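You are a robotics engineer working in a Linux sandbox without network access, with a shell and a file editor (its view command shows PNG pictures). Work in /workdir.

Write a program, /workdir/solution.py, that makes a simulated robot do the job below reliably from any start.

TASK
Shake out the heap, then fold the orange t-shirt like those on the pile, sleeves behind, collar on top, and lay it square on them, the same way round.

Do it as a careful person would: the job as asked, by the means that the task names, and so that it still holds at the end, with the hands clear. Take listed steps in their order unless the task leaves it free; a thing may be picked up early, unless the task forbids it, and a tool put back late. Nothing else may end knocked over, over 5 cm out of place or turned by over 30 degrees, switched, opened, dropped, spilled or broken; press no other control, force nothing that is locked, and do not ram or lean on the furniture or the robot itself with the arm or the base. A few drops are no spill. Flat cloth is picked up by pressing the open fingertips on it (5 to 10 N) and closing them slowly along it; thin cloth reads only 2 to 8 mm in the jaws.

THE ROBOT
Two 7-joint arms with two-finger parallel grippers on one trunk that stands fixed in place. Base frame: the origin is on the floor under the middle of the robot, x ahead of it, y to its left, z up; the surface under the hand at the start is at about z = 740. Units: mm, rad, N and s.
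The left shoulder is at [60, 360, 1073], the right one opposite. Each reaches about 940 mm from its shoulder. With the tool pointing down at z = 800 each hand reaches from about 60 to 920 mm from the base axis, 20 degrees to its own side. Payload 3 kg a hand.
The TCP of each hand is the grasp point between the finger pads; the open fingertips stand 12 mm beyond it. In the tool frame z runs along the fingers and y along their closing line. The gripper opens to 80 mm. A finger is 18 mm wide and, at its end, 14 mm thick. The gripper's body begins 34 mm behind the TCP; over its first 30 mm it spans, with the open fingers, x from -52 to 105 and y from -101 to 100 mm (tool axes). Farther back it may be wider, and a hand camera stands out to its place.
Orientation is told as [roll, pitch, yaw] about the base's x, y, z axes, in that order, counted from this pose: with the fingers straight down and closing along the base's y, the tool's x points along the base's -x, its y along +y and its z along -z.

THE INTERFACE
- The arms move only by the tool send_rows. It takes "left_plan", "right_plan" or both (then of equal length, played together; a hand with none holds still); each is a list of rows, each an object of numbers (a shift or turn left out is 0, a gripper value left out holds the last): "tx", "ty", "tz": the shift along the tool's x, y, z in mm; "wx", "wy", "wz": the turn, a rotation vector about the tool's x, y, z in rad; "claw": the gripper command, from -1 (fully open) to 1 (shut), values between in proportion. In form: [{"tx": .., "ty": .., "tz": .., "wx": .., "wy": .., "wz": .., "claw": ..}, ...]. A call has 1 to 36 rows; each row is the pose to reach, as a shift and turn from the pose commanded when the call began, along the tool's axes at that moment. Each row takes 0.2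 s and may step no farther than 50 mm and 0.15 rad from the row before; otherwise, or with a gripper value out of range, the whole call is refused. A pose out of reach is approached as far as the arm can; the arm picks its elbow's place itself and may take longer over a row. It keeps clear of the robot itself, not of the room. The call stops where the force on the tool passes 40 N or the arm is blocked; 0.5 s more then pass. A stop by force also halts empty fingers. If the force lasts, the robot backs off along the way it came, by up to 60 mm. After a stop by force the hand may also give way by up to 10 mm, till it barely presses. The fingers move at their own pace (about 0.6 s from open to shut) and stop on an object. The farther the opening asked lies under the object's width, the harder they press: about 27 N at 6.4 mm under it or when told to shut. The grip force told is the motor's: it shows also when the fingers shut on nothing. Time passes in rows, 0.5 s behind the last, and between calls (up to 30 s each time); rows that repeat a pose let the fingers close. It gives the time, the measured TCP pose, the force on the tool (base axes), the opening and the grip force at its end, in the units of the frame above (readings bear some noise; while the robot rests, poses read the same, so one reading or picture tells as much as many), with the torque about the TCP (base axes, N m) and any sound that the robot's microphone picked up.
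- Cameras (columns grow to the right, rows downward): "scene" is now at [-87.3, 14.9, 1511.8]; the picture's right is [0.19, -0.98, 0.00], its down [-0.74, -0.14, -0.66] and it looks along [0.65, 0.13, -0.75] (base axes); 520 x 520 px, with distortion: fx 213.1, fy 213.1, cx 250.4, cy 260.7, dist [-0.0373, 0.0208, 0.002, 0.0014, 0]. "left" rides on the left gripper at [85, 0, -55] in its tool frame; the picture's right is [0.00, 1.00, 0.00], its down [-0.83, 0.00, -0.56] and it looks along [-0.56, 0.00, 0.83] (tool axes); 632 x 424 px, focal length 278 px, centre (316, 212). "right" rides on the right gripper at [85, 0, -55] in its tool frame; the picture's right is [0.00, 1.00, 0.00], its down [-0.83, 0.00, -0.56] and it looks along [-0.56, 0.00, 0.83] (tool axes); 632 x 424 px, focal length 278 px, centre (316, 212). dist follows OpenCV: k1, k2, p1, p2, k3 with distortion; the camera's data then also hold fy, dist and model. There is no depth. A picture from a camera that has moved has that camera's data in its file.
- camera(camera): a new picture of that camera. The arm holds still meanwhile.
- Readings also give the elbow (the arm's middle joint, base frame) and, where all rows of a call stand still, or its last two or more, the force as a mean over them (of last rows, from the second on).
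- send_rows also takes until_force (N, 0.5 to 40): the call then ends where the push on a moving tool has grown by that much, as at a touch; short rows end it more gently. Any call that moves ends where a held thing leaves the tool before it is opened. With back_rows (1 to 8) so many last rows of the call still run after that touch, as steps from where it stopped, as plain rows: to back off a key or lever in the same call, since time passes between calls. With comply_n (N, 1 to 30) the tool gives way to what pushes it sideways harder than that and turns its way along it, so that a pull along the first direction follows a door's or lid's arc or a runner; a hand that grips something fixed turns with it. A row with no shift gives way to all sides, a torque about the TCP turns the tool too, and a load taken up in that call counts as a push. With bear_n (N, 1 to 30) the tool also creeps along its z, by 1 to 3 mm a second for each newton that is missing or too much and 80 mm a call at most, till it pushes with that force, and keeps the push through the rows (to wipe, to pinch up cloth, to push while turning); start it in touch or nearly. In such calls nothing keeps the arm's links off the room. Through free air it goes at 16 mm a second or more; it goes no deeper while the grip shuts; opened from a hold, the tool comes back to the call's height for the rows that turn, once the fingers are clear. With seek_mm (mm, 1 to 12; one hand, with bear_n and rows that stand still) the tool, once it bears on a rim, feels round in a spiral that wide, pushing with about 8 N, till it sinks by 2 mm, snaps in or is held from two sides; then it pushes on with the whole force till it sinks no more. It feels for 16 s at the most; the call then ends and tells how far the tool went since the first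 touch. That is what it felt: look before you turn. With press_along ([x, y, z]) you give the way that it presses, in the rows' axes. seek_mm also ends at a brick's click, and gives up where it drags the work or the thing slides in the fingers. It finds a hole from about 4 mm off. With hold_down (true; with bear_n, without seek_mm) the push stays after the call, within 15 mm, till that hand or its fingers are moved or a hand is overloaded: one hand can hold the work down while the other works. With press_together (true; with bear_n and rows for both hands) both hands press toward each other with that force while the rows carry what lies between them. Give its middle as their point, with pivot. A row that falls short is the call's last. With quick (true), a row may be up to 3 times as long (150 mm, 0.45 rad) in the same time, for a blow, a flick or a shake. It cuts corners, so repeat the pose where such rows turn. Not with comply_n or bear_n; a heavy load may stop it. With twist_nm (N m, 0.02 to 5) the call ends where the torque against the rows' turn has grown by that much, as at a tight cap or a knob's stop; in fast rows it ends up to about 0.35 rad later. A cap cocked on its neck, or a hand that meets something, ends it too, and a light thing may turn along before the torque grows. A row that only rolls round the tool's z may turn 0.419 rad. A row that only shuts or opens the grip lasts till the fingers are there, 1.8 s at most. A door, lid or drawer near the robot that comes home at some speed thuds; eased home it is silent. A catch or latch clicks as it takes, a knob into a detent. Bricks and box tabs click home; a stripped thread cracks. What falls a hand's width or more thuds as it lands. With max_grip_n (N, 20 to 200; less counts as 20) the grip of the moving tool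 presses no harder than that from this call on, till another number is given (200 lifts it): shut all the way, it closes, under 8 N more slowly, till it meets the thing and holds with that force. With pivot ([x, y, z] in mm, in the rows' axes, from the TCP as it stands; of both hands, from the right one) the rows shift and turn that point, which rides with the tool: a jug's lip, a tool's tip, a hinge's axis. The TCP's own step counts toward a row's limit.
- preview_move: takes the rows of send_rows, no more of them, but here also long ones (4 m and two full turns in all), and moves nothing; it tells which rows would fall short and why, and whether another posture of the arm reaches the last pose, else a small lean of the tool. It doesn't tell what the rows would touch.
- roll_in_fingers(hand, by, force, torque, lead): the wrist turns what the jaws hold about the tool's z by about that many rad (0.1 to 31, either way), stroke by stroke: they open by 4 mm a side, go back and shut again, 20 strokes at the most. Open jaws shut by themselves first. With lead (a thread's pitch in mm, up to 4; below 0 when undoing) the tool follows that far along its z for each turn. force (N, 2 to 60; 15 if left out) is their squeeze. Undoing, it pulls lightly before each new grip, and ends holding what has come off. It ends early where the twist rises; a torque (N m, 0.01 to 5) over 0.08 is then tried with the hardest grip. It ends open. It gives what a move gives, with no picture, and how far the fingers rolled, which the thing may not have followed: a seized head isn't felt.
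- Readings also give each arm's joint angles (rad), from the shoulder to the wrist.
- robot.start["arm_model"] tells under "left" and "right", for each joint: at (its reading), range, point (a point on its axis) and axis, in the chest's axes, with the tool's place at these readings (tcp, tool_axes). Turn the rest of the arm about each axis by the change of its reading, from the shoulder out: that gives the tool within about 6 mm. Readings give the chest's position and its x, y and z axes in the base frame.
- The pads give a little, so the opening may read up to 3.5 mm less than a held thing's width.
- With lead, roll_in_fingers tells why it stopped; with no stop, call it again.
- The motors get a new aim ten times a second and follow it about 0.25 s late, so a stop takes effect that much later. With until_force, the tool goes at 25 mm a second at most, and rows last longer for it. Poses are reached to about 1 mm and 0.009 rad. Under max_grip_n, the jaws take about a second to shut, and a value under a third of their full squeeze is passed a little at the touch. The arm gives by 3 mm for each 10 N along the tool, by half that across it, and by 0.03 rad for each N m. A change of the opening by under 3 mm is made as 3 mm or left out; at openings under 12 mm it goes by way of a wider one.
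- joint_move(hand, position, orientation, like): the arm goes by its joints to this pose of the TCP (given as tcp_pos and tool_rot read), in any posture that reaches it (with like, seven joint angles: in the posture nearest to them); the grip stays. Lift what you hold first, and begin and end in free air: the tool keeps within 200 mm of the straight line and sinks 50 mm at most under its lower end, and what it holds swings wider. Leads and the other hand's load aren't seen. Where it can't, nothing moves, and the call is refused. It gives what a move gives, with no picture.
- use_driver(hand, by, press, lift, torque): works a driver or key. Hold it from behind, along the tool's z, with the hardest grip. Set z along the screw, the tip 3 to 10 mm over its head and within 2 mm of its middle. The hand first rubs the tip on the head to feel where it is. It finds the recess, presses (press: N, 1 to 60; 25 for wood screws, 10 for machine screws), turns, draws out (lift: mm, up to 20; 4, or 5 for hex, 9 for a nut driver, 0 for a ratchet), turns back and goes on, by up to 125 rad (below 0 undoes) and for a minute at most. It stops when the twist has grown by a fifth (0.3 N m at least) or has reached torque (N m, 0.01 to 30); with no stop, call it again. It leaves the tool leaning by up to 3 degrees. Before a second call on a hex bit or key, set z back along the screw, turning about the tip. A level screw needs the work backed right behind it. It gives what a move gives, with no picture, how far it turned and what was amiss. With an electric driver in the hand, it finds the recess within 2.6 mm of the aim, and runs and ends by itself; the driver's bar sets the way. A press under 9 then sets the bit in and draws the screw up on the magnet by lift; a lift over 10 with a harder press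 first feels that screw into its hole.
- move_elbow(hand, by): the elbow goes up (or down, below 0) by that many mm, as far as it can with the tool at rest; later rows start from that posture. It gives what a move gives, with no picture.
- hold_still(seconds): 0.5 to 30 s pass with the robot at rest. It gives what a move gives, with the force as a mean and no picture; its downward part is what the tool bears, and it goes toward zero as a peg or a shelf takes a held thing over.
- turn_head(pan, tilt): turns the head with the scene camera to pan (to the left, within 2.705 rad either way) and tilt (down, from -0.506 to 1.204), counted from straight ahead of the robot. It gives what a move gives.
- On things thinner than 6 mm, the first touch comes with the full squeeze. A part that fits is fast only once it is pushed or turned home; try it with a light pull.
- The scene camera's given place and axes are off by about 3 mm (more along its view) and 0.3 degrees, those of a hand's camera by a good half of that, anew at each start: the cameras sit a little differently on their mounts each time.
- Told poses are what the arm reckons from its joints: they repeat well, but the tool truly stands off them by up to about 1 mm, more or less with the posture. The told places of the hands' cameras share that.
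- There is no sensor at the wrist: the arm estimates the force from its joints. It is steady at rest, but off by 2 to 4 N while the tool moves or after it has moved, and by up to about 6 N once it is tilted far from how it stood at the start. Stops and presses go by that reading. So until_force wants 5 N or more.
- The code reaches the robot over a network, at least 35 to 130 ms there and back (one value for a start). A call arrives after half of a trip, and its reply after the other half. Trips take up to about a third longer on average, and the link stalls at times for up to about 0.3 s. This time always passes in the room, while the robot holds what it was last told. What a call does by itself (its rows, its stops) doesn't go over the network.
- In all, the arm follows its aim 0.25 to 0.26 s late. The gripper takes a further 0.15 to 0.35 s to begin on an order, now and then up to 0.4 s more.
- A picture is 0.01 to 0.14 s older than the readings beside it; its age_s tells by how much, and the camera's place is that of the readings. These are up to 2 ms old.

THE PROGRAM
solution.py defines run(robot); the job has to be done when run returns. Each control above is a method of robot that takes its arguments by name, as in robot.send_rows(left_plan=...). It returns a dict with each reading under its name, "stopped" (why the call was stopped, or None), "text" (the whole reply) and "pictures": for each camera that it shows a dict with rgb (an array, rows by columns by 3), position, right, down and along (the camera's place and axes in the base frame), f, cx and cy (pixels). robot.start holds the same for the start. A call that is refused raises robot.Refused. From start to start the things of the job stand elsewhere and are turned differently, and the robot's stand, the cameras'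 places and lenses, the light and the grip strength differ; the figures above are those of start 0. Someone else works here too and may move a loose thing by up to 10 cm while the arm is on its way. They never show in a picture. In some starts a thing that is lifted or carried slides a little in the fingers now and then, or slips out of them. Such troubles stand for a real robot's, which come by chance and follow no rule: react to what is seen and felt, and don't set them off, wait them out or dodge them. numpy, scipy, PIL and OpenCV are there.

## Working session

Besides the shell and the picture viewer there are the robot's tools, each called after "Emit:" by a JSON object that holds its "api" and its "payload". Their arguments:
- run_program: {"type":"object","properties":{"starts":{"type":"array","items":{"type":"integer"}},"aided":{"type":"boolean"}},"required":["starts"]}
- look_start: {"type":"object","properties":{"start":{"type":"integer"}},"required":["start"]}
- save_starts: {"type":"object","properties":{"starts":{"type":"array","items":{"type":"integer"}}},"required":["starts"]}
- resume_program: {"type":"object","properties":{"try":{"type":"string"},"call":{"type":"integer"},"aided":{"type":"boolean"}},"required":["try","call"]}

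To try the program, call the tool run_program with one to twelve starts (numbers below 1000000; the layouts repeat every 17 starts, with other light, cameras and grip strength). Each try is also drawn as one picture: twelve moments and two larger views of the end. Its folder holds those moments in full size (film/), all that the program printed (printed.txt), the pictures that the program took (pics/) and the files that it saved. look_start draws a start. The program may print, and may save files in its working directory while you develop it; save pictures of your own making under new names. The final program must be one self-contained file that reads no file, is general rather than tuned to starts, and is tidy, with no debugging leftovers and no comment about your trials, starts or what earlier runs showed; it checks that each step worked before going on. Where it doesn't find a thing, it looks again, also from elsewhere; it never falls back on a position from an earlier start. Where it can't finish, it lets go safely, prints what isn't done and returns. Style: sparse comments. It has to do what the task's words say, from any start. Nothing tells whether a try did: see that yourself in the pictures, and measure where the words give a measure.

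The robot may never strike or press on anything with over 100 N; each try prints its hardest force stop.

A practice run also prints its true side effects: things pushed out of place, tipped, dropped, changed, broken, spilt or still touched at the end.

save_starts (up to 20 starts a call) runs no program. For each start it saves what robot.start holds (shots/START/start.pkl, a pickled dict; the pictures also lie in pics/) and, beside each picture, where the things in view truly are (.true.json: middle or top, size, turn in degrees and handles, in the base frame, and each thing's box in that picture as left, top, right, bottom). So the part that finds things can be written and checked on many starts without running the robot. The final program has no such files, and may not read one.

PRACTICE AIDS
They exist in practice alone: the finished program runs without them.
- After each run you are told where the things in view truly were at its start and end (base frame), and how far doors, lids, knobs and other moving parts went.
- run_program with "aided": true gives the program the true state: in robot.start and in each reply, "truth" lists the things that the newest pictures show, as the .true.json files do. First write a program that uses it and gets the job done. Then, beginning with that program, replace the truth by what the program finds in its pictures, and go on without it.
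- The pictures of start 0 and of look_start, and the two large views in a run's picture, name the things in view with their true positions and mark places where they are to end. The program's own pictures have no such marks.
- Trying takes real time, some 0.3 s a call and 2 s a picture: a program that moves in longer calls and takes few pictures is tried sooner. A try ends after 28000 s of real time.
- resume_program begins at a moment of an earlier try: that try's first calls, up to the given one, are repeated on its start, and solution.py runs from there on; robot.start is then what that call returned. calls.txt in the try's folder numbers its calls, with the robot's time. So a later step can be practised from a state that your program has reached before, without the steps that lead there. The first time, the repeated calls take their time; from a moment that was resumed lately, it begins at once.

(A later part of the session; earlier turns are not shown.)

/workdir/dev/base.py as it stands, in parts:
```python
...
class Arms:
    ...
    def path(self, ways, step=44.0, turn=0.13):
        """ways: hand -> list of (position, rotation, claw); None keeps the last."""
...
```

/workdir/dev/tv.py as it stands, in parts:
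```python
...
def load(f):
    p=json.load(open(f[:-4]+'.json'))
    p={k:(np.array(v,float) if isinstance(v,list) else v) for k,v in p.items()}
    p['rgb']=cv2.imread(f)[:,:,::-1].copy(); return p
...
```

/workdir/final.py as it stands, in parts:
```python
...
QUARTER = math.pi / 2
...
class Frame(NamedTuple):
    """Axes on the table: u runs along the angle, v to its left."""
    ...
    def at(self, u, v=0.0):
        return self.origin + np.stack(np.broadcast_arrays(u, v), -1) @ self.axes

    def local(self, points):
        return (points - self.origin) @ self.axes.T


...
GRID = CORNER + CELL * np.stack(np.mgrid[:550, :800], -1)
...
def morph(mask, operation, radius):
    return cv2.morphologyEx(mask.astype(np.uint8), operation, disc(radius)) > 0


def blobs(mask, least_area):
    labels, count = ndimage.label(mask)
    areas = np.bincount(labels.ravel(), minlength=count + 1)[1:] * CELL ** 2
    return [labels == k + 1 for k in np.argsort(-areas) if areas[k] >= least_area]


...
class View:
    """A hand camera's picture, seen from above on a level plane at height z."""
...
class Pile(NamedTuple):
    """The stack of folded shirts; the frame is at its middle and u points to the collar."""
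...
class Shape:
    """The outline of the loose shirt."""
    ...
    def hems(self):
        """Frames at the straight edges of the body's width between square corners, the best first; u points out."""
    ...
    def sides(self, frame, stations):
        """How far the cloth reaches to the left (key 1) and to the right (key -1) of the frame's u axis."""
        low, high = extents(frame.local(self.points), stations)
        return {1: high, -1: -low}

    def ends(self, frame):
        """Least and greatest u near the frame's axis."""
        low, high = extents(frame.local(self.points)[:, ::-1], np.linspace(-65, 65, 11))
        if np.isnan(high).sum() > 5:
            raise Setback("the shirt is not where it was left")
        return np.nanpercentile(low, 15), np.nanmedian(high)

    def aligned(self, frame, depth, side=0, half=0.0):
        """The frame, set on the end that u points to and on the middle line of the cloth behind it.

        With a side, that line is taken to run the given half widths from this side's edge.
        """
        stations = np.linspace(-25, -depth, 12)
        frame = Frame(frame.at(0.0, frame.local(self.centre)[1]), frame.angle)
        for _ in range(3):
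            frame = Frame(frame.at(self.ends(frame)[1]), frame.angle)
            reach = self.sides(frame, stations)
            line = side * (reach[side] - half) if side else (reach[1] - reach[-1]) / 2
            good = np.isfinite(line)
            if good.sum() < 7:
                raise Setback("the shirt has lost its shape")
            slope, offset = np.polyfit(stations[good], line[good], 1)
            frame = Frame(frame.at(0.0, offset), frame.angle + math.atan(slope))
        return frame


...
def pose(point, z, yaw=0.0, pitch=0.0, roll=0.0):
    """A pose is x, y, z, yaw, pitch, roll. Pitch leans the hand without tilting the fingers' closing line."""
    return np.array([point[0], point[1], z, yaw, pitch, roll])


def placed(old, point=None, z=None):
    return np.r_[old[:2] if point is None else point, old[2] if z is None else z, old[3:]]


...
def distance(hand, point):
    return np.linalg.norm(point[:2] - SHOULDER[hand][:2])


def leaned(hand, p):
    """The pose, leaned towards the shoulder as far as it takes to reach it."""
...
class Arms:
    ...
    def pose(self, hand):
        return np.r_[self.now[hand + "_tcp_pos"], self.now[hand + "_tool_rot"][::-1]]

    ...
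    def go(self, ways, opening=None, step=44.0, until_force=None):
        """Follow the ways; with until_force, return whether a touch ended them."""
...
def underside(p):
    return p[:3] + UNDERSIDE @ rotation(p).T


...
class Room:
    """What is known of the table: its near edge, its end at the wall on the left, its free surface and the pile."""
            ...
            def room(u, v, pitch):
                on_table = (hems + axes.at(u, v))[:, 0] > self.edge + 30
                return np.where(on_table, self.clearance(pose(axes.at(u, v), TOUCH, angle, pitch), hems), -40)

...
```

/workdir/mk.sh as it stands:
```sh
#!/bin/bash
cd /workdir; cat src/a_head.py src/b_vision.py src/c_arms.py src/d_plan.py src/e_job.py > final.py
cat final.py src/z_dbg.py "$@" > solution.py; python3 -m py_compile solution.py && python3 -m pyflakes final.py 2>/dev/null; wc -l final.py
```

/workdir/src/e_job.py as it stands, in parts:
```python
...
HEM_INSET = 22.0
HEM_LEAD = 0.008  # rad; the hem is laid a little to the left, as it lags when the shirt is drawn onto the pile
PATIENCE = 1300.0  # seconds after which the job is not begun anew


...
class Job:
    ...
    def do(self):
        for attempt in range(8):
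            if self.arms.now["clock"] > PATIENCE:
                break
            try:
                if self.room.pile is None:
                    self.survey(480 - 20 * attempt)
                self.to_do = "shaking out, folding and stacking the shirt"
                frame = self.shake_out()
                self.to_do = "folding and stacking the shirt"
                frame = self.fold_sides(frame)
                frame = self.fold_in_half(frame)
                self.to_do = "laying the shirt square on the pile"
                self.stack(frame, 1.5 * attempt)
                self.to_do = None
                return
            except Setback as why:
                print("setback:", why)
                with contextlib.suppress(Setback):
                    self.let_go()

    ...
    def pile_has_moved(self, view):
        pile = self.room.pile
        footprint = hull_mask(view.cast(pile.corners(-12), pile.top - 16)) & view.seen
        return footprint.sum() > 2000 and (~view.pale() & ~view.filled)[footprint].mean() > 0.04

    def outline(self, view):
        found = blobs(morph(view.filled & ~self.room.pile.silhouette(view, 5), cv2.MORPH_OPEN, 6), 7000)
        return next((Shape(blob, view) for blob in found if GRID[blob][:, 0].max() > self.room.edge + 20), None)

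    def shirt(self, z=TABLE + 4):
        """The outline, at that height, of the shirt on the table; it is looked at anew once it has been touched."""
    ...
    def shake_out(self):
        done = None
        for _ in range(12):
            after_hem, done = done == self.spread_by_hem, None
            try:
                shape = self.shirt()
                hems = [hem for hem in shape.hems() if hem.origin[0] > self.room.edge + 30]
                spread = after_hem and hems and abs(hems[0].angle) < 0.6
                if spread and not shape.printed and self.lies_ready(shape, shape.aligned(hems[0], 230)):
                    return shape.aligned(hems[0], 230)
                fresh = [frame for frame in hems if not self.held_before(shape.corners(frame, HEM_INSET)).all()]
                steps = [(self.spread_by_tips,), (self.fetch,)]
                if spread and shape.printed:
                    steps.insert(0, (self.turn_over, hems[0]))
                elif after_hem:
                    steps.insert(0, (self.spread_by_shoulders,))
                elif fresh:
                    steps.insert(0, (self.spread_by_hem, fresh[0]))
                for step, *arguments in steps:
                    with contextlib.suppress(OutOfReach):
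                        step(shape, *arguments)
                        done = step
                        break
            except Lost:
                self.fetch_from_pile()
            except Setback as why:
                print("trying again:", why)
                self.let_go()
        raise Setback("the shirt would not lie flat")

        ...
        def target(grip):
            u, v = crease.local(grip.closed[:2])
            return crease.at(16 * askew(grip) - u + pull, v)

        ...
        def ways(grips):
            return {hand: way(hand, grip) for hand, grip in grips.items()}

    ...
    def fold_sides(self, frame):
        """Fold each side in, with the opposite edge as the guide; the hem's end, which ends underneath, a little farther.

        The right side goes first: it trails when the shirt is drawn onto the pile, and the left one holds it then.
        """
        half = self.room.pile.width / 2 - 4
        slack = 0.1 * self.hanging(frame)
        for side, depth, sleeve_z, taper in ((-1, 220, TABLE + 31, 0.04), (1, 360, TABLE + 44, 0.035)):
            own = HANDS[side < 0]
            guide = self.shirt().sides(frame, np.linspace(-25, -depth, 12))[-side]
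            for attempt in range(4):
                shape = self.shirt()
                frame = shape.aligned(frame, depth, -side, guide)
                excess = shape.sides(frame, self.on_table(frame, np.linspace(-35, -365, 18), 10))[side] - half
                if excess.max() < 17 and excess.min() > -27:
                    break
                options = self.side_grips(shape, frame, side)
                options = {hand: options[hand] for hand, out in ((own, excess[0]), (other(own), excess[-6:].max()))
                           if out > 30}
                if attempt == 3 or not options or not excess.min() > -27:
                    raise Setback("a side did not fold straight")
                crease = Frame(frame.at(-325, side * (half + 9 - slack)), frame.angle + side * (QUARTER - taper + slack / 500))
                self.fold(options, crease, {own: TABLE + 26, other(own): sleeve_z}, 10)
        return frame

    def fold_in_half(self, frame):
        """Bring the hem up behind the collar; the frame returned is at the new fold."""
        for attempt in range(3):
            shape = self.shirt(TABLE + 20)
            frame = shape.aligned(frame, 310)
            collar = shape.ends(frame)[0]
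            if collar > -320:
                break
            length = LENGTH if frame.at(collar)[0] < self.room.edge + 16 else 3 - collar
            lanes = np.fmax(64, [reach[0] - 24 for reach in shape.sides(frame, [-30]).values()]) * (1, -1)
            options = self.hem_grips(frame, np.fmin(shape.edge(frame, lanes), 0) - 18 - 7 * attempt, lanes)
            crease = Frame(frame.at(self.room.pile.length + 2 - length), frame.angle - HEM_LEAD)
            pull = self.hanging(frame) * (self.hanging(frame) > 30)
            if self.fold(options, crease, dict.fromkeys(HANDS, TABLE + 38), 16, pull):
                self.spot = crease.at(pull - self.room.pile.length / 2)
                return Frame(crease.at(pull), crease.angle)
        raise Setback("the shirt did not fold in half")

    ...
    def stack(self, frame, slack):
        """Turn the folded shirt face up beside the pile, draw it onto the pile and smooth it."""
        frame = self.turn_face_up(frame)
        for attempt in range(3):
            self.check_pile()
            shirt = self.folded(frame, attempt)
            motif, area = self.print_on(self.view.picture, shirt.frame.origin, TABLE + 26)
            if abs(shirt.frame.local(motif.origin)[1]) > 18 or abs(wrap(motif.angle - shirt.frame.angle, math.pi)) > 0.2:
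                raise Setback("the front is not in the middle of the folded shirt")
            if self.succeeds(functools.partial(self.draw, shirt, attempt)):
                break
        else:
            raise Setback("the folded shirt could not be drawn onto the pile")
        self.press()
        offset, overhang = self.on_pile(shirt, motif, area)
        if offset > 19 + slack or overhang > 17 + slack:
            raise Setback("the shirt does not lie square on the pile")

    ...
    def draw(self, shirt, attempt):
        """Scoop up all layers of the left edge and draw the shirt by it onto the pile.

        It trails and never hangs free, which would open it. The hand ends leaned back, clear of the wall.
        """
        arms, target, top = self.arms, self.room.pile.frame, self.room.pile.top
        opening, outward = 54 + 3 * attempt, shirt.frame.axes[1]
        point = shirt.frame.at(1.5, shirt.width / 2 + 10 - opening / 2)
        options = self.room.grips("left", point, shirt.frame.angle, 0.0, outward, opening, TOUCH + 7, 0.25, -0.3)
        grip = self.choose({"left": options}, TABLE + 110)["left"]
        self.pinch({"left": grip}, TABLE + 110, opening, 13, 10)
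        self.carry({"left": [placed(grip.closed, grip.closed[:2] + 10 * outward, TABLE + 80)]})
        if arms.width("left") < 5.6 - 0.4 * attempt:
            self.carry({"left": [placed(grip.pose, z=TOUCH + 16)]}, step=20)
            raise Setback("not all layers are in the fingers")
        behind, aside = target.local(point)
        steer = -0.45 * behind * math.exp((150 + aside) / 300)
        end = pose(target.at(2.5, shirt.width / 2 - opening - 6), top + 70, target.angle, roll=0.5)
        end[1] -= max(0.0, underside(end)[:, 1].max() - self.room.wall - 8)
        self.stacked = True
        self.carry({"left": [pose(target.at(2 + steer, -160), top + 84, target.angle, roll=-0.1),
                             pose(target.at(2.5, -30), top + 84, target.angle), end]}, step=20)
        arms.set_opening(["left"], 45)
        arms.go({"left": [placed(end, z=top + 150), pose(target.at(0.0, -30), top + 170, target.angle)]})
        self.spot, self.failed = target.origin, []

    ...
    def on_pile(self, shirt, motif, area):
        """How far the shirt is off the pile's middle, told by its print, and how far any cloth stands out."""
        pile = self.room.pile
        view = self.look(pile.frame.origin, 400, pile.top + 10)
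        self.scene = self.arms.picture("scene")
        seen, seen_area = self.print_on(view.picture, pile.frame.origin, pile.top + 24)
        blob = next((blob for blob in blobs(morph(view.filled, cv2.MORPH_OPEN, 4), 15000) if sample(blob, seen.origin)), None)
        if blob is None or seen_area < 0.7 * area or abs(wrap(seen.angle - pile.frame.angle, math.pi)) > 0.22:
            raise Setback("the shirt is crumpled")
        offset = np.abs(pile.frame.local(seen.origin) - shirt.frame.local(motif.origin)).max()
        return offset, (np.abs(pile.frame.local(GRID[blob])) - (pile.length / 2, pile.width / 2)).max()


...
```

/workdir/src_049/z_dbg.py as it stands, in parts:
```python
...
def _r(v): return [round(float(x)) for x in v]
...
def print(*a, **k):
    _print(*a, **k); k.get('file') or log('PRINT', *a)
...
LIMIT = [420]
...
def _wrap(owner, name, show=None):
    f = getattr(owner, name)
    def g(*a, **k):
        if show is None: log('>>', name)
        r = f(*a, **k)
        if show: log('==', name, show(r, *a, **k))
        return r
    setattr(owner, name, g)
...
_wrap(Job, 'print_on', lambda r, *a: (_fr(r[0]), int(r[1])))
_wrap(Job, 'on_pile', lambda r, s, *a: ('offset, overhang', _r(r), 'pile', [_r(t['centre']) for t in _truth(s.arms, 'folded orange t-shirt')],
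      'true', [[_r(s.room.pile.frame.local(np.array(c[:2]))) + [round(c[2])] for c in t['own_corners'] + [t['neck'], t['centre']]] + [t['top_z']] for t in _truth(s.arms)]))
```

View /workdir/v/a.png

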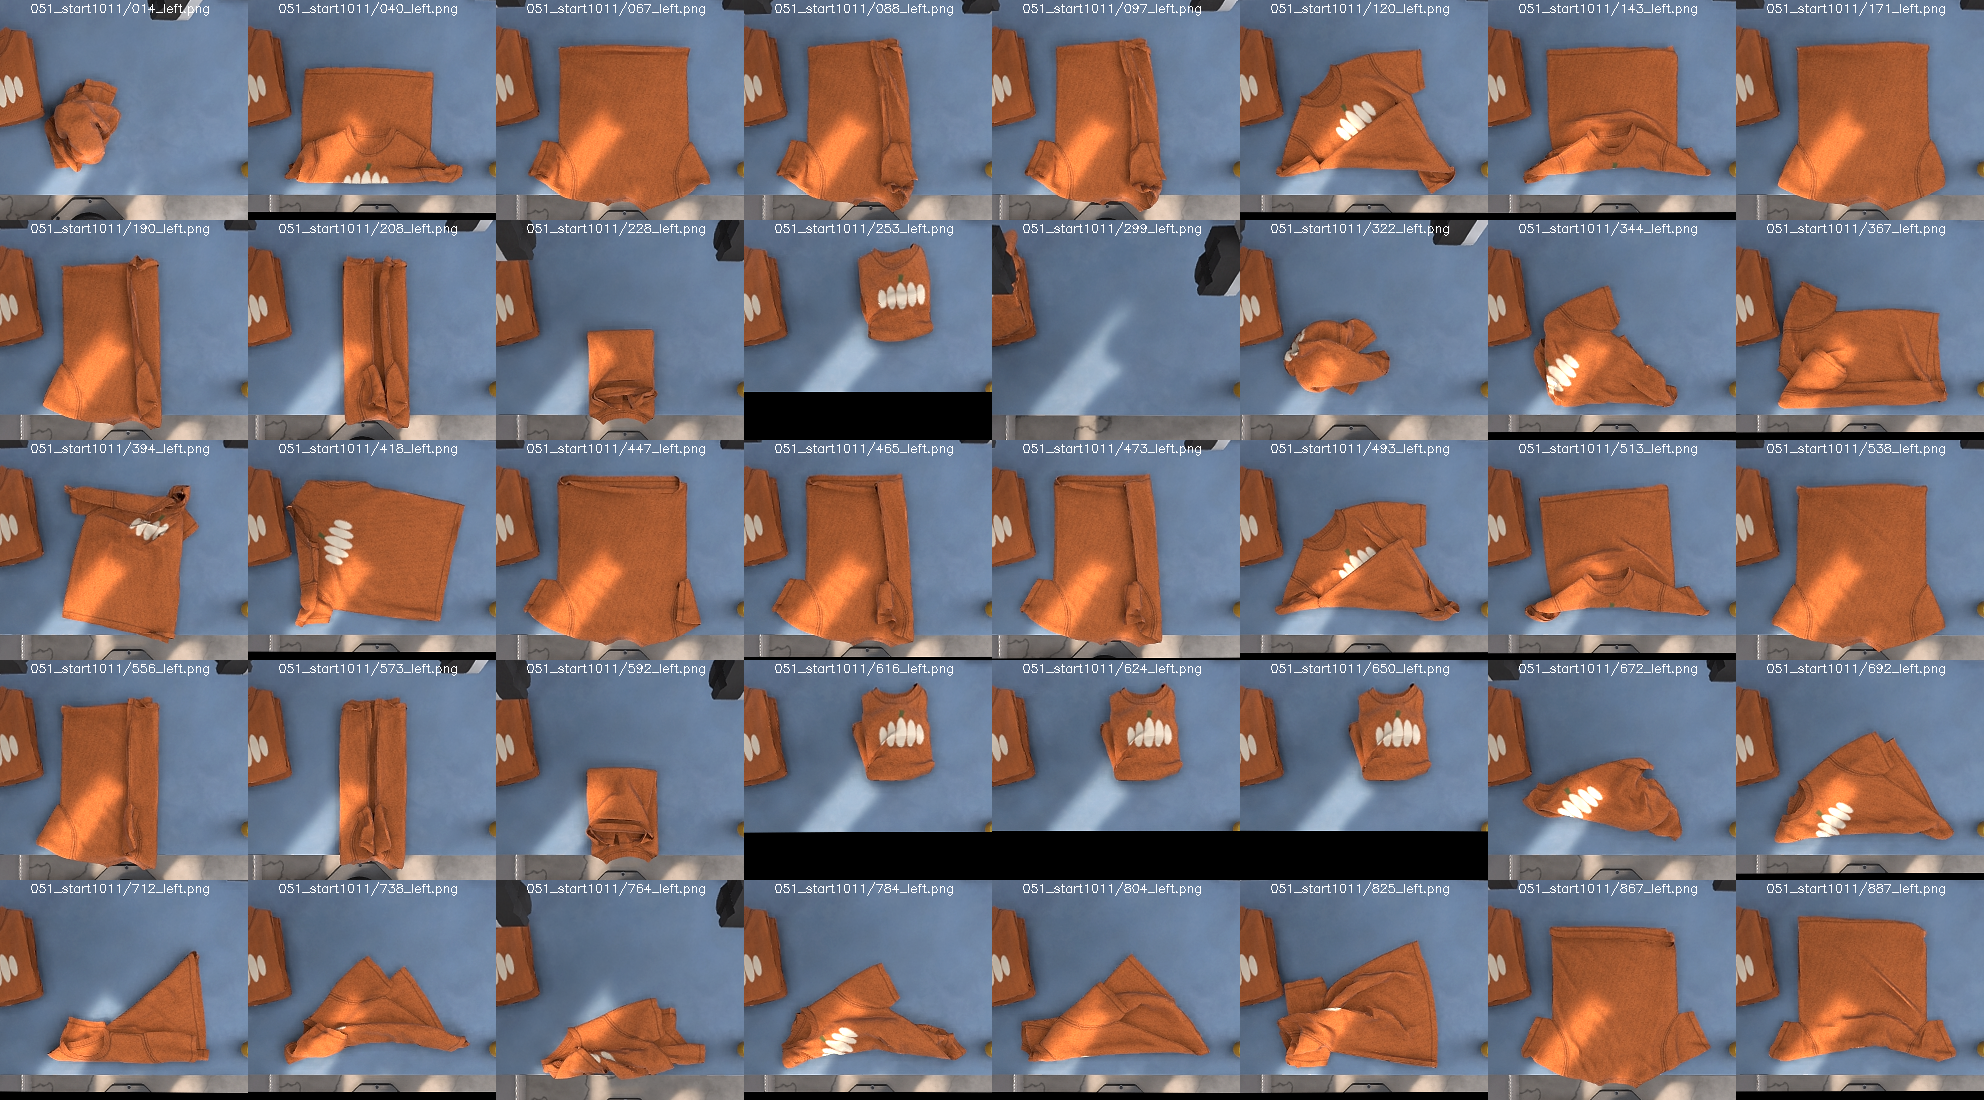

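View /workdir/v/b.png

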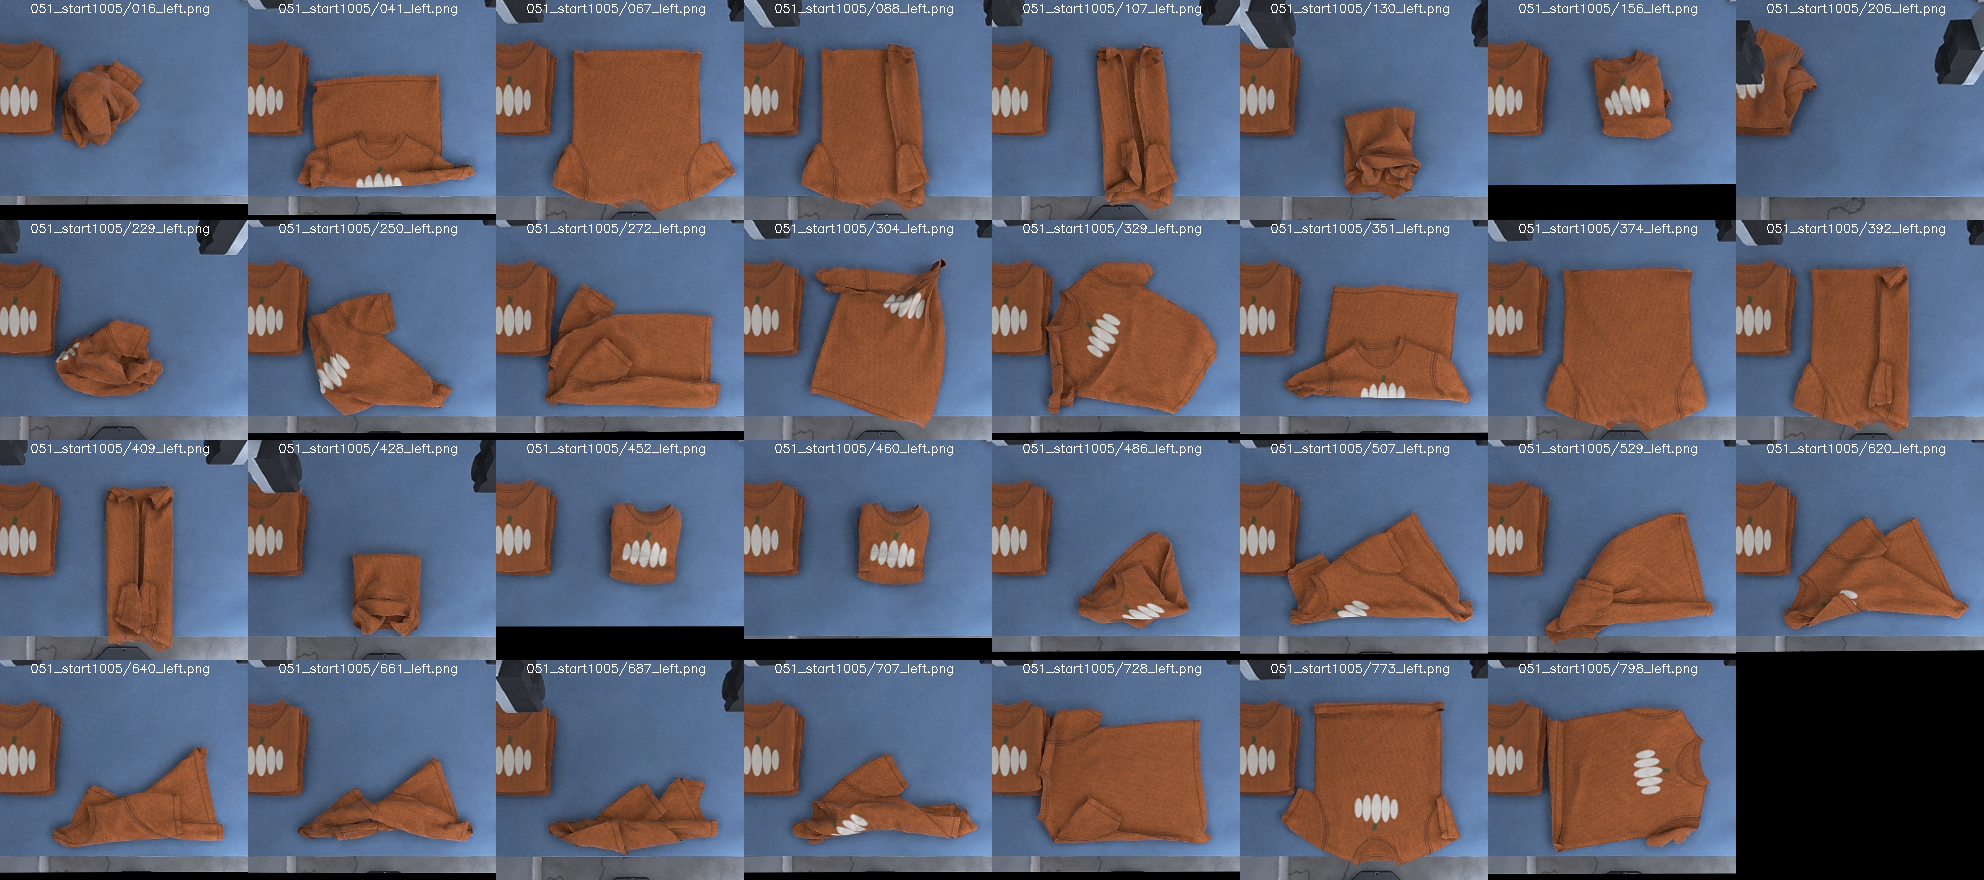

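View /workdir/v/c.png

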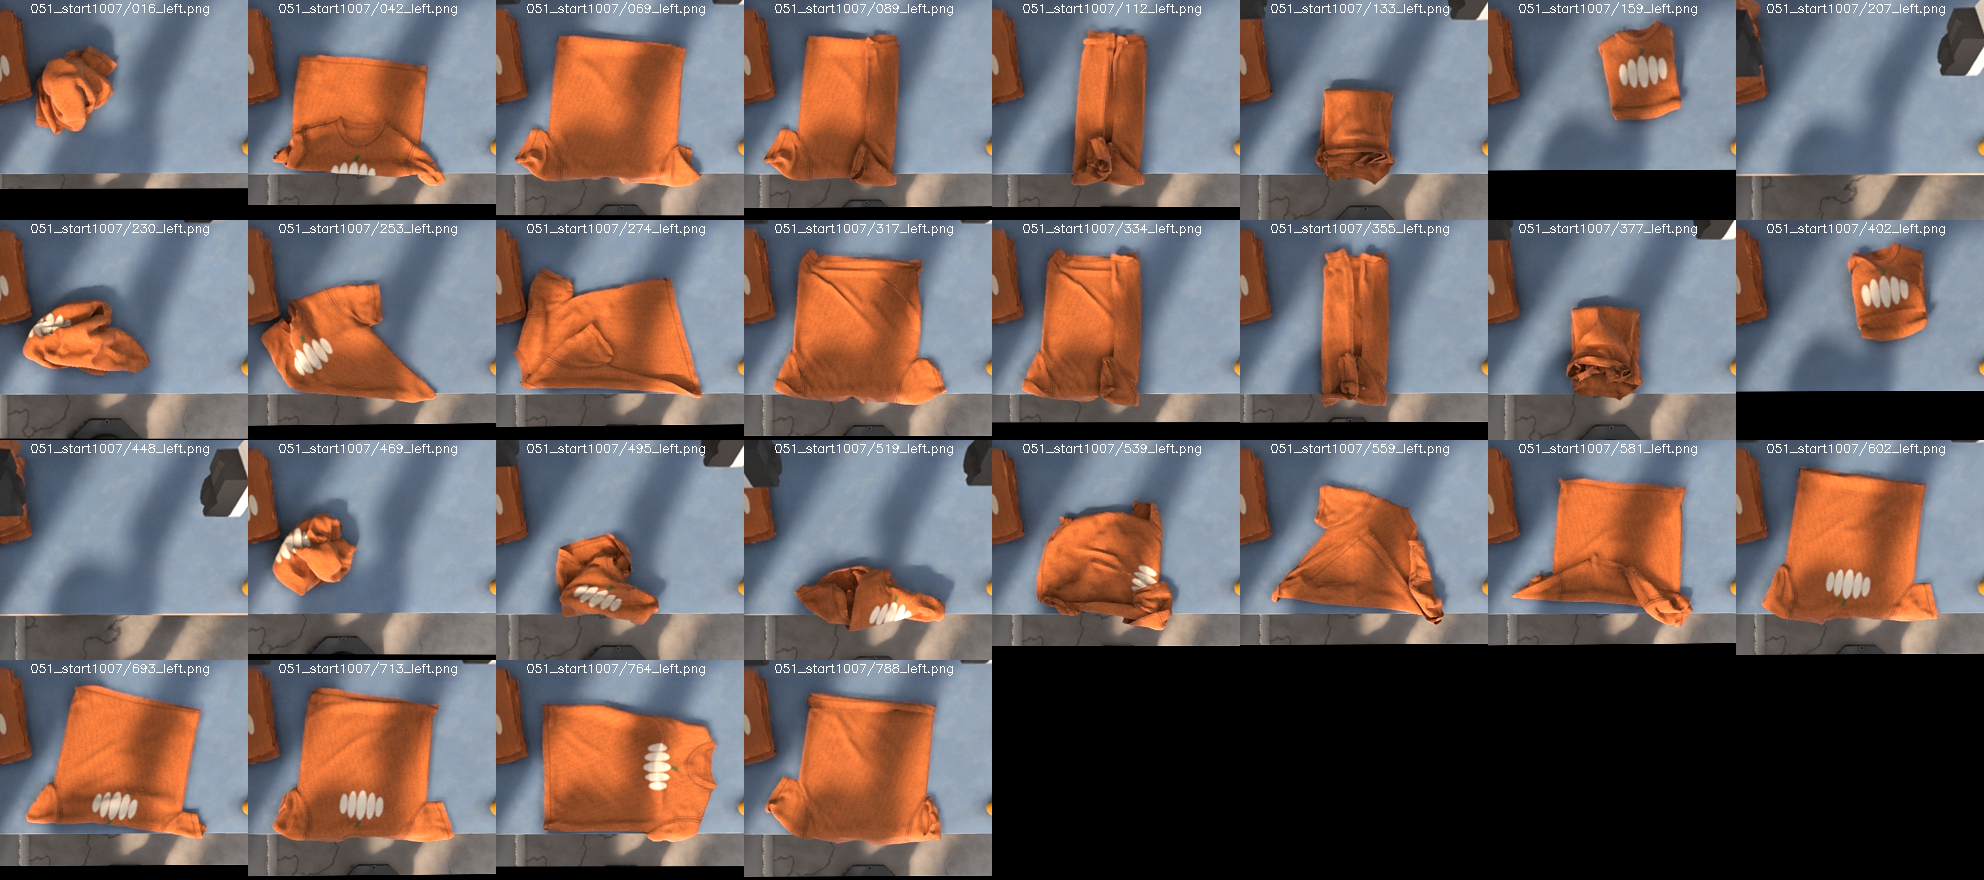

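```bash
cd /workdir; cat > /tmp/m.py <<'E'
import sys,glob,numpy as np,cv2
sys.path.insert(0,'/workdir/dev'); sys.path.insert(0,'/workdir')
from tv import *
import final as F
def shape(run,n,z,near):
    v=F.View(load(f'runs/051_start{run}/pics/{n:03d}_left.png'),z)
    b=min(F.blobs(F.morph(v.filled,cv2.MORPH_OPEN,6),7000),key=lambda b:F.GRID[b][:,1].mean()); return F.Shape(b,v)
st=np.linspace(-25,-405,20)
def show(s,f): print('   ',np.round(f.origin),round(f.angle,3),np.round(s.ends(f)),*[np.nan_to_num(v).round().astype(int).tolist() for v in s.sides(f,st).values()],sep='\n      ')
for run,a,bs in ((1011,67,(88,)),(1011,447,(465,)),(1005,67,(88,107)),(1005,374,(392,409)),(1007,69,(89,112))):
    s=shape(run,a,744,0); f=s.aligned(s.hems()[0],230); print(run,a); show(s,f); g=s.sides(f,np.linspace(-25,-220,12))[1]
    t=shape(run,bs[0],744,0); f=t.aligned(f,220,1,g); show(t,f)
    if bs[1:]: t=shape(run,bs[1],760,0); show(t,t.aligned(f,310))
for run,n,ang in ((1005,428,0),(1005,452,np.pi),(1005,130,0),(1005,156,np.pi),(1011,592,0),(1011,616,np.pi)):
    s=shape(run,n,754,0); print(run,n); show(s,s.aligned(F.Frame(s.centre,ang),150))
E
python3 /tmp/m.py; python3 dev/tv.py v/out.png 4 1.0 380,900,-220,250 runs/051_start1011/pics/{088,465,592,616}_left.png runs/051_start1005/pics/{107,130,428,452}_left.png
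```

```text
1011 67
   
      [817.  13.]
      0.005
      [-410.    0.]
      [160, 158, 159, 159, 159, 159, 159, 161, 161, 161, 161, 205, 214, 224, 234, 236, 200, 174, 140, -30]
      [162, 158, 157, 157, 157, 159, 159, 161, 161, 161, 163, 173, 182, 192, 204, 212, 214, 172, 140, 84]
   
      [829.  11.]
      0.004
      [-422.   -0.]
      [160, 160, 158, 158, 158, 159, 159, 161, 161, 161, 163, 199, 211, 219, 229, 237, 219, 187, 162, 70]
      [74, 74, 78, 82, 84, 88, 89, 91, 91, 93, 95, 95, 97, 97, 99, 105, 111, 103, 96, 88]
1011 447
   
      [839.  16.]
      0.002
      [-423.    0.]
      [161, 159, 159, 160, 160, 160, 160, 160, 160, 160, 162, 162, 210, 222, 234, 246, 230, 208, 174, 122]
      [161, 161, 161, 158, 158, 158, 160, 160, 160, 160, 160, 160, 170, 176, 182, 186, 192, 194, 172, 136]
   
      [841.  14.]
      -0.002
      [-424.    0.]
      [161, 161, 161, 159, 159, 159, 159, 159, 161, 161, 161, 163, 209, 221, 233, 245, 235, 213, 183, 131]
      [81, 83, 87, 89, 91, 91, 93, 95, 95, 97, 99, 99, 99, 101, 103, 103, 105, 105, 107, 107]
1005 67
   
      [805. -15.]
      0.044
      [-405.    0.]
      [154, 155, 158, 159, 159, 160, 161, 162, 163, 166, 175, 194, 204, 209, 216, 219, 194, 157, 81, -24]
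      [165, 160, 157, 156, 157, 156, 155, 155, 156, 155, 154, 199, 212, 223, 232, 232, 197, 164, 115, 52]
   
      [810. -15.]
      0.058
      [-405.   -0.]
      [154, 155, 158, 158, 159, 160, 161, 162, 163, 165, 176, 193, 208, 211, 218, 222, 196, 161, 101, -24]
      [77, 79, 82, 83, 84, 85, 86, 87, 87, 86, 87, 86, 85, 85, 90, 97, 86, 83, 82, 57]
   
      [803. -10.]
      0.078
      [-392.   -0.]
      [79, 81, 83, 82, 82, 81, 82, 82, 82, 83, 83, 83, 84, 84, 85, 85, 84, 84, -7, 0]
      [78, 80, 82, 83, 83, 84, 84, 85, 83, 83, 82, 80, 79, 83, 87, 90, 78, 75, 71, 0]
1005 374
   
      [808. -16.]
      -0.001
      [-404.   -1.]
      [159, 157, 155, 155, 157, 157, 157, 159, 159, 159, 161, 177, 183, 191, 197, 203, 201, 159, 105, -39]
      [159, 157, 155, 157, 157, 159, 159, 159, 161, 161, 163, 173, 181, 187, 193, 197, 195, 161, 113, 63]
   
      [809. -17.]
      0.001
      [-404.    0.]
      [158, 156, 156, 156, 156, 158, 158, 158, 160, 160, 162, 178, 184, 192, 198, 202, 202, 158, 106, 50]
      [80, 82, 82, 82, 84, 84, 84, 84, 84, 84, 82, 82, 82, 82, 82, 84, 84, 82, 82, 68]
   
      [803. -15.]
      0.004
      [-394.    0.]
      [80, 80, 80, 82, 80, 80, 80, 80, 80, 81, 79, 79, 79, 79, 79, 79, 77, 77, -25, 0]
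      [80, 80, 80, 80, 80, 80, 80, 80, 80, 80, 79, 79, 79, 79, 79, 79, 79, 79, 77, 0]
1007 69
   
      [832.  17.]
      -0.092
      [-354.   -0.]
      [160, 158, 160, 161, 161, 161, 161, 161, 161, 161, 161, 204, 212, 222, 230, 235, 205, 179, 0, 0]
      [162, 159, 157, 159, 159, 159, 161, 161, 160, 162, 162, 164, 200, 202, 212, 227, 211, -119, 0, 0]
   
      [839.  14.]
      -0.089
      [-370.   -0.]
      [159, 160, 160, 160, 161, 161, 161, 161, 161, 161, 161, 196, 210, 218, 229, 237, 217, 189, 0, 0]
      [72, 74, 75, 77, 79, 79, 81, 80, 80, 82, 82, 81, 83, 83, 83, 83, 96, 90, 0, 0]
   
      [839.  23.]
      -0.066
      [-372.    0.]
      [77, 75, 78, 79, 80, 80, 81, 82, 82, 83, 82, 82, 81, 82, 80, 83, 80, 84, 0, 0]
      [76, 77, 78, 80, 81, 80, 82, 83, 82, 82, 83, 82, 82, 83, 82, 81, 93, 88, 0, 0]
1005 428
   
      [643. -17.]
      -0.016
      [-198.    0.]
      [83, 81, 81, 82, 82, 82, 83, 81, 65, 0, 0, 0, 0, 0, 0, 0, 0, 0, 0, 0]
      [83, 83, 81, 80, 82, 82, 83, 81, 73, 0, 0, 0, 0, 0, 0, 0, 0, 0, 0, 0]
1005 452
   
      [573. -34.]
      3.086
      [-192.   -0.]
      [80, 81, 79, 80, 83, 86, 87, 86, 75, 0, 0, 0, 0, 0, 0, 0, 0, 0, 0, 0]
      [81, 80, 81, 80, 81, 87, 88, 81, 80, 0, 0, 0, 0, 0, 0, 0, 0, 0, 0, 0]
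1005 130
   
      [654. -13.]
      0.055
      [-214.    0.]
      [82, 83, 84, 85, 88, 89, 88, 90, 89, 75, 0, 0, 0, 0, 0, 0, 0, 0, 0, 0]
      [89, 86, 82, 79, 80, 91, 96, 83, 74, 67, 0, 0, 0, 0, 0, 0, 0, 0, 0, 0]
1005 156
   
      [587. -46.]
      3.317
      [-209.    0.]
      [83, 74, 86, 94, 86, 81, 79, 75, 78, 43, 0, 0, 0, 0, 0, 0, 0, 0, 0, 0]
      [84, 81, 83, 83, 84, 84, 83, 82, 83, 79, 0, 0, 0, 0, 0, 0, 0, 0, 0, 0]
1011 592
   
      [659.  18.]
      0.023
      [-230.    0.]
      [86, 86, 87, 87, 85, 82, 88, 87, 77, 78, 58, 0, 0, 0, 0, 0, 0, 0, 0, 0]
      [87, 86, 86, 85, 85, 84, 86, 85, 85, 87, 72, 0, 0, 0, 0, 0, 0, 0, 0, 0]
1011 616
   
      [631. -64.]
      3.358
      [-226.    0.]
      [86, 85, 87, 89, 92, 92, 94, 99, 103, 99, -6, 0, 0, 0, 0, 0, 0, 0, 0, 0]
      [84, 84, 87, 89, 90, 94, 93, 68, 58, 57, 47, 0, 0, 0, 0, 0, 0, 0, 0, 0]
```

View /workdir/v/out.png

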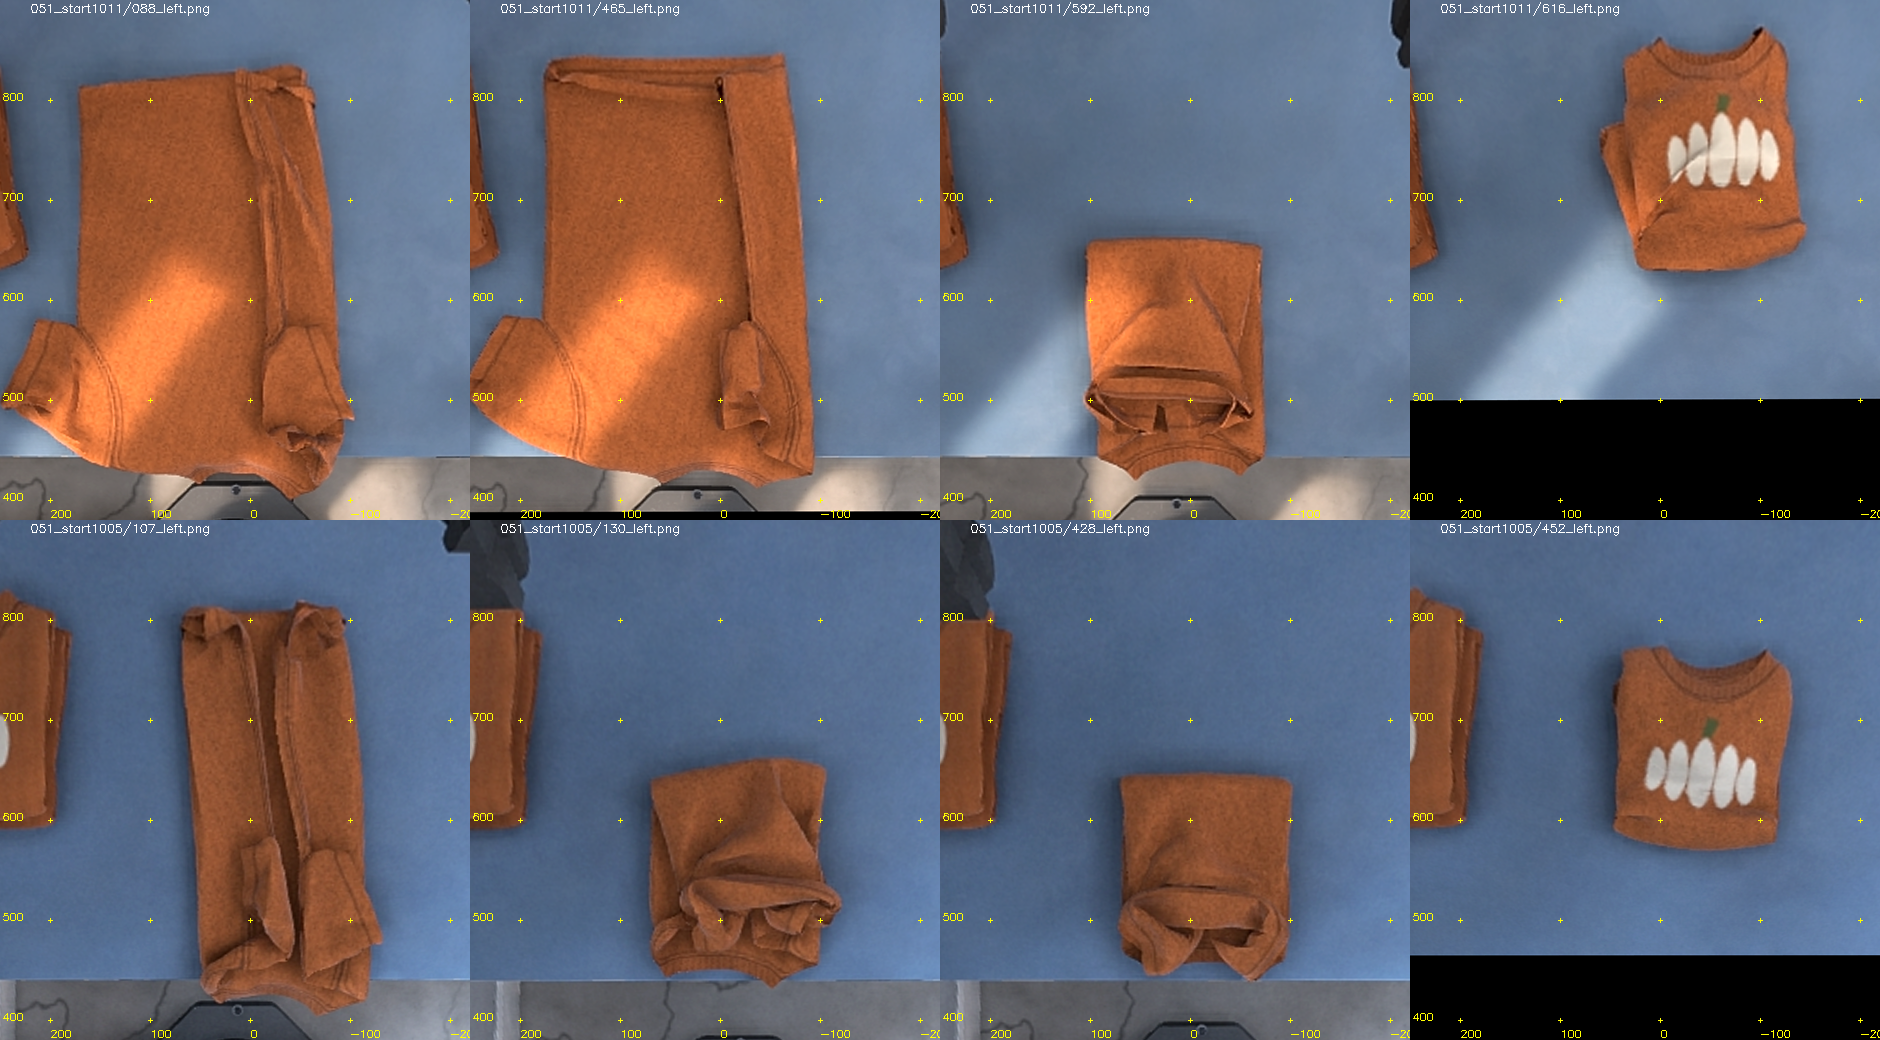

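```bash
cd /workdir; cp -r src src_051; python3 - <<'E'
p='src/e_job.py'; s=open(p).read()
def rep(a,b):
    global s
    assert s.count(a)==1,(a,s.count(a)); s=s.replace(a,b)
rep("HEM_LEAD = 0.008  # rad; the hem is laid a little to the left, as it lags when the shirt is drawn onto the pile\n","")
rep("frame.angle - HEM_LEAD)","frame.angle)")
rep("PATIENCE = 1300.0  # seconds after which the job is not begun anew\n",
    "LAST_BEGINNING, LAST_SHAKE = 650.0, 950.0  # seconds after which the job is not begun anew, and shaking is given up\n")
rep('''            if self.arms.now["clock"] > PATIENCE:
''','''            if self.arms.now["clock"] > LAST_BEGINNING:
''')
rep('''        for _ in range(12):
            after_hem, done = done == self.spread_by_hem, None
''','''        for _ in range(25):
            after_hem, done = done == self.spread_by_hem, None
            if self.arms.now["clock"] > LAST_SHAKE and not after_hem:
                break
''')
rep("if excess.max() < 17 and excess.min() > -27:","if excess[:9].max() < 20 and excess.max() < 27 and excess.min() > -27:")
rep("                           if out > 30}","                           if out > 26}")
rep("end = pose(target.at(2.5, shirt.width / 2 - opening - 6)","end = pose(target.at(3.5, shirt.width / 2 - opening - 8)")
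rep("pose(target.at(2.5, -30), top + 84","pose(target.at(3.5, -30), top + 84")
rep('''        offset, overhang = self.on_pile(shirt, motif, area)
        if offset > 19 + slack or overhang > 17 + slack:
''','''        pile = self.room.pile
        for attempt in range(4):
            offset, cloth = self.on_pile(shirt, motif, area)
            if attempt == 3 or not any([self.tuck(cloth, side) for side in (-1, 1)]):
                break
        if offset > 19 + slack or (np.abs(cloth) - (pile.length / 2, pile.width / 2)).max() > 17 + slack:
''')
rep('''        """How far the shirt is off the pile's middle, told by its print, and how far any cloth stands out."""''',
    '''        """How far the shirt is off the pile's middle, told by its print, and all cloth as points in the pile's frame."""''')
rep('''        return offset, (np.abs(pile.frame.local(GRID[blob])) - (pile.length / 2, pile.width / 2)).max()
''','''        return offset, pile.frame.local(GRID[blob])

    def tuck(self, cloth, side):
        """With the flank of the fingers, push in what stands out on that side of the pile; return whether that was done."""
        arms, pile = self.arms, self.room.pile
        beyond = side * cloth[:, 1] - pile.width / 2
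        out = beyond.max()
        u = np.clip(cloth[beyond > out - 4, 0].mean(), -85, 85)
        way = [pose(pile.frame.at(u, side * (pile.width / 2 + 9 + gap)), pile.top + z, min(pile.frame.angle + QUARTER, 1.75))
               for gap, z in ((out + 7, 70), (out + 7, 11 - 0.4 * out), (2, 6), (2, 15), (-7, 16), (4, 70))]
        if not 11 < out < 60 or underside(way[0])[:, 1].max() > self.room.wall + 6:
            return False
        arms.go({"left": [placed(way[0], pile.frame.at(u), pile.top + 130), way[0]]}, opening=20)
        arms.go({"left": way[1:]}, step=12)
        arms.go({"left": [placed(way[0], pile.frame.at(u), pile.top + 130)]})
        return True
''')
open(p,'w').write(s)
p='src/z_dbg.py'; s=open(p).read()
rep("lambda r, s, *a: ('offset, overhang', _r(r),","lambda r, s, *a: ('offset', round(r[0]), 'LRFB', _r([r[1][:,1].max()-s.room.pile.width/2, -r[1][:,1].min()-s.room.pile.width/2, r[1][:,0].max()-s.room.pile.length/2, -r[1][:,0].min()-s.room.pile.length/2]),")
s+="_wrap(Job, 'tuck', lambda r, s, c, side: (side, r))\n"
open(p,'w').write(s)
E
python3 - <<'E'
import sys; sys.path.insert(0,'/workdir'); 
import subprocess; subprocess.run('cd /workdir; ./mk.sh',shell=True)
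import final as F, numpy as np
sys.path.insert(0,'/workdir/dev'); import fin
W={0:589,1:640,2:535,3:538,4:586,5:786,6:585,7:540,8:583,9:583,10:534,11:580,12:593,13:533,14:639,15:591,16:537}
for lay,(x,y,a) in fin.P.items():
    fr=F.Frame(np.array([x,y],float),np.radians(a)); row=[]
    for side in (1,-1):
        for u in (-60,20,75):
            p=F.pose(fr.at(u,side*(93+9+25)),786,min(fr.angle+F.QUARTER,1.75)); q=F.leaned('left',p)
            row.append('%4.0f/%.2f'%(F.underside(p)[:,1].max()-W[lay],np.abs(q[4:]).max()) if side>0 else '%.2f d%3.0f'%(np.abs(q[4:]).max(),F.distance('left',p)))
    print(lay,*row)
E
```

```text
1341 final.py
0   23/0.00   -8/0.00  -30/0.00 0.00 d384 0.00 d461 0.00 d515
1   33/0.00    8/0.00   -9/0.00 0.00 d390 0.00 d466 0.00 d519
2  -73/0.00  -73/0.00  -73/0.00 0.00 d630 0.00 d706 0.00 d759
3  -50/0.00  -78/0.00  -98/0.00 0.00 d510 0.00 d590 0.00 d645
4  -61/0.00  -43/0.00  -30/0.00 0.00 d708 0.00 d781 0.21 d833
5  -35/0.00   -9/0.00    9/0.00 0.00 d515 0.00 d594 0.00 d648
6   23/0.00   22/0.00   21/0.00 0.00 d546 0.00 d626 0.00 d680
7  -34/0.00  -12/0.00    3/0.00 0.00 d400 0.00 d465 0.00 d512
8  -90/0.00  -71/0.00  -58/0.00 0.00 d667 0.00 d738 0.00 d788
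9   54/0.00   61/0.00   66/0.27 0.00 d699 0.00 d778 0.22 d833
10  -30/0.00   -9/0.00    5/0.00 0.00 d646 0.00 d717 0.00 d767
11  -17/0.00   -1/0.00    9/0.00 0.00 d529 0.00 d604 0.00 d656
12  -75/0.00  -84/0.00  -90/0.00 0.00 d505 0.00 d583 0.00 d638
13 -107/0.00  -82/0.00  -65/0.00 0.00 d535 0.00 d596 0.00 d640
14   47/0.00   47/0.00   47/0.00 0.00 d549 0.00 d629 0.00 d684
15  -69/0.00  -92/0.06 -108/0.34 0.00 d664 0.00 d743 0.00 d798
16   16/0.00  -26/0.00  -55/0.00 0.00 d480 0.00 d555 0.00 d608
```

```bash
cd /workdir; sed -i 's/self.room.wall + 6:/self.room.wall + 8:/' src/e_job.py; cat > dev/cap.py <<'E'

LIMIT[0] = 400
LAST_BEGINNING = 230.0
E
./mk.sh dev/cap.py; python3 - <<'E'
import sys; sys.path.insert(0,'/workdir'); sys.path.insert(0,'/workdir/dev')
import final as F, numpy as np
from tv import load
class A:
    def go(s,ways,**k): print(k,[np.round(p,1).tolist() for p in ways['left']])
j=F.Job.__new__(F.Job); j.arms=A(); j.room=F.Room(); j.room.wall=586
j.room.pile=F.Pile(F.Frame(np.array([784.,360]),0.23),186,227,782,-36)
view=F.View(load('/workdir/runs/051_start1007/pics/190_left.png'),792)
blob=F.blobs(view.filled,15000)[0]; c=j.room.pile.frame.local(F.GRID[blob])
print([j.tuck(c,s) for s in (-1,1)])
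E
sed -n '/def stack/,/def check_pile/p' final.py
```

```text
1341 final.py
{'opening': 20} [[849.6, 375.4, 912.0, 1.8, 0.0, 0.0], [879.5, 247.5, 852.0, 1.8, 0.0, 0.0]]
{'step': 12} [[879.5, 247.5, 784.1, 1.8, 0.0, 0.0], [873.3, 274.1, 788.0, 1.8, 0.0, 0.0], [873.3, 274.1, 797.0, 1.8, 0.0, 0.0], [871.2, 282.9, 798.0, 1.8, 0.0, 0.0], [873.7, 272.1, 852.0, 1.8, 0.0, 0.0]]
{} [[849.6, 375.4, 912.0, 1.8, 0.0, 0.0]]
[True, False]
    def stack(self, frame, slack):
        """Turn the folded shirt face up beside the pile, draw it onto the pile and smooth it."""
        frame = self.turn_face_up(frame)
        for attempt in range(3):
            self.check_pile()
            shirt = self.folded(frame, attempt)
            motif, area = self.print_on(self.view.picture, shirt.frame.origin, TABLE + 26)
            if abs(shirt.frame.local(motif.origin)[1]) > 18 or abs(wrap(motif.angle - shirt.frame.angle, math.pi)) > 0.2:
                raise Setback("the front is not in the middle of the folded shirt")
            if self.succeeds(functools.partial(self.draw, shirt, attempt)):
                break
        else:
            raise Setback("the folded shirt could not be drawn onto the pile")
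        self.press()
        pile = self.room.pile
        for attempt in range(4):
            offset, cloth = self.on_pile(shirt, motif, area)
            if attempt == 3 or not any([self.tuck(cloth, side) for side in (-1, 1)]):
                break
        if offset > 19 + slack or (np.abs(cloth) - (pile.length / 2, pile.width / 2)).max() > 17 + slack:
            raise Setback("the shirt does not lie square on the pile")

    def check_pile(self):
```

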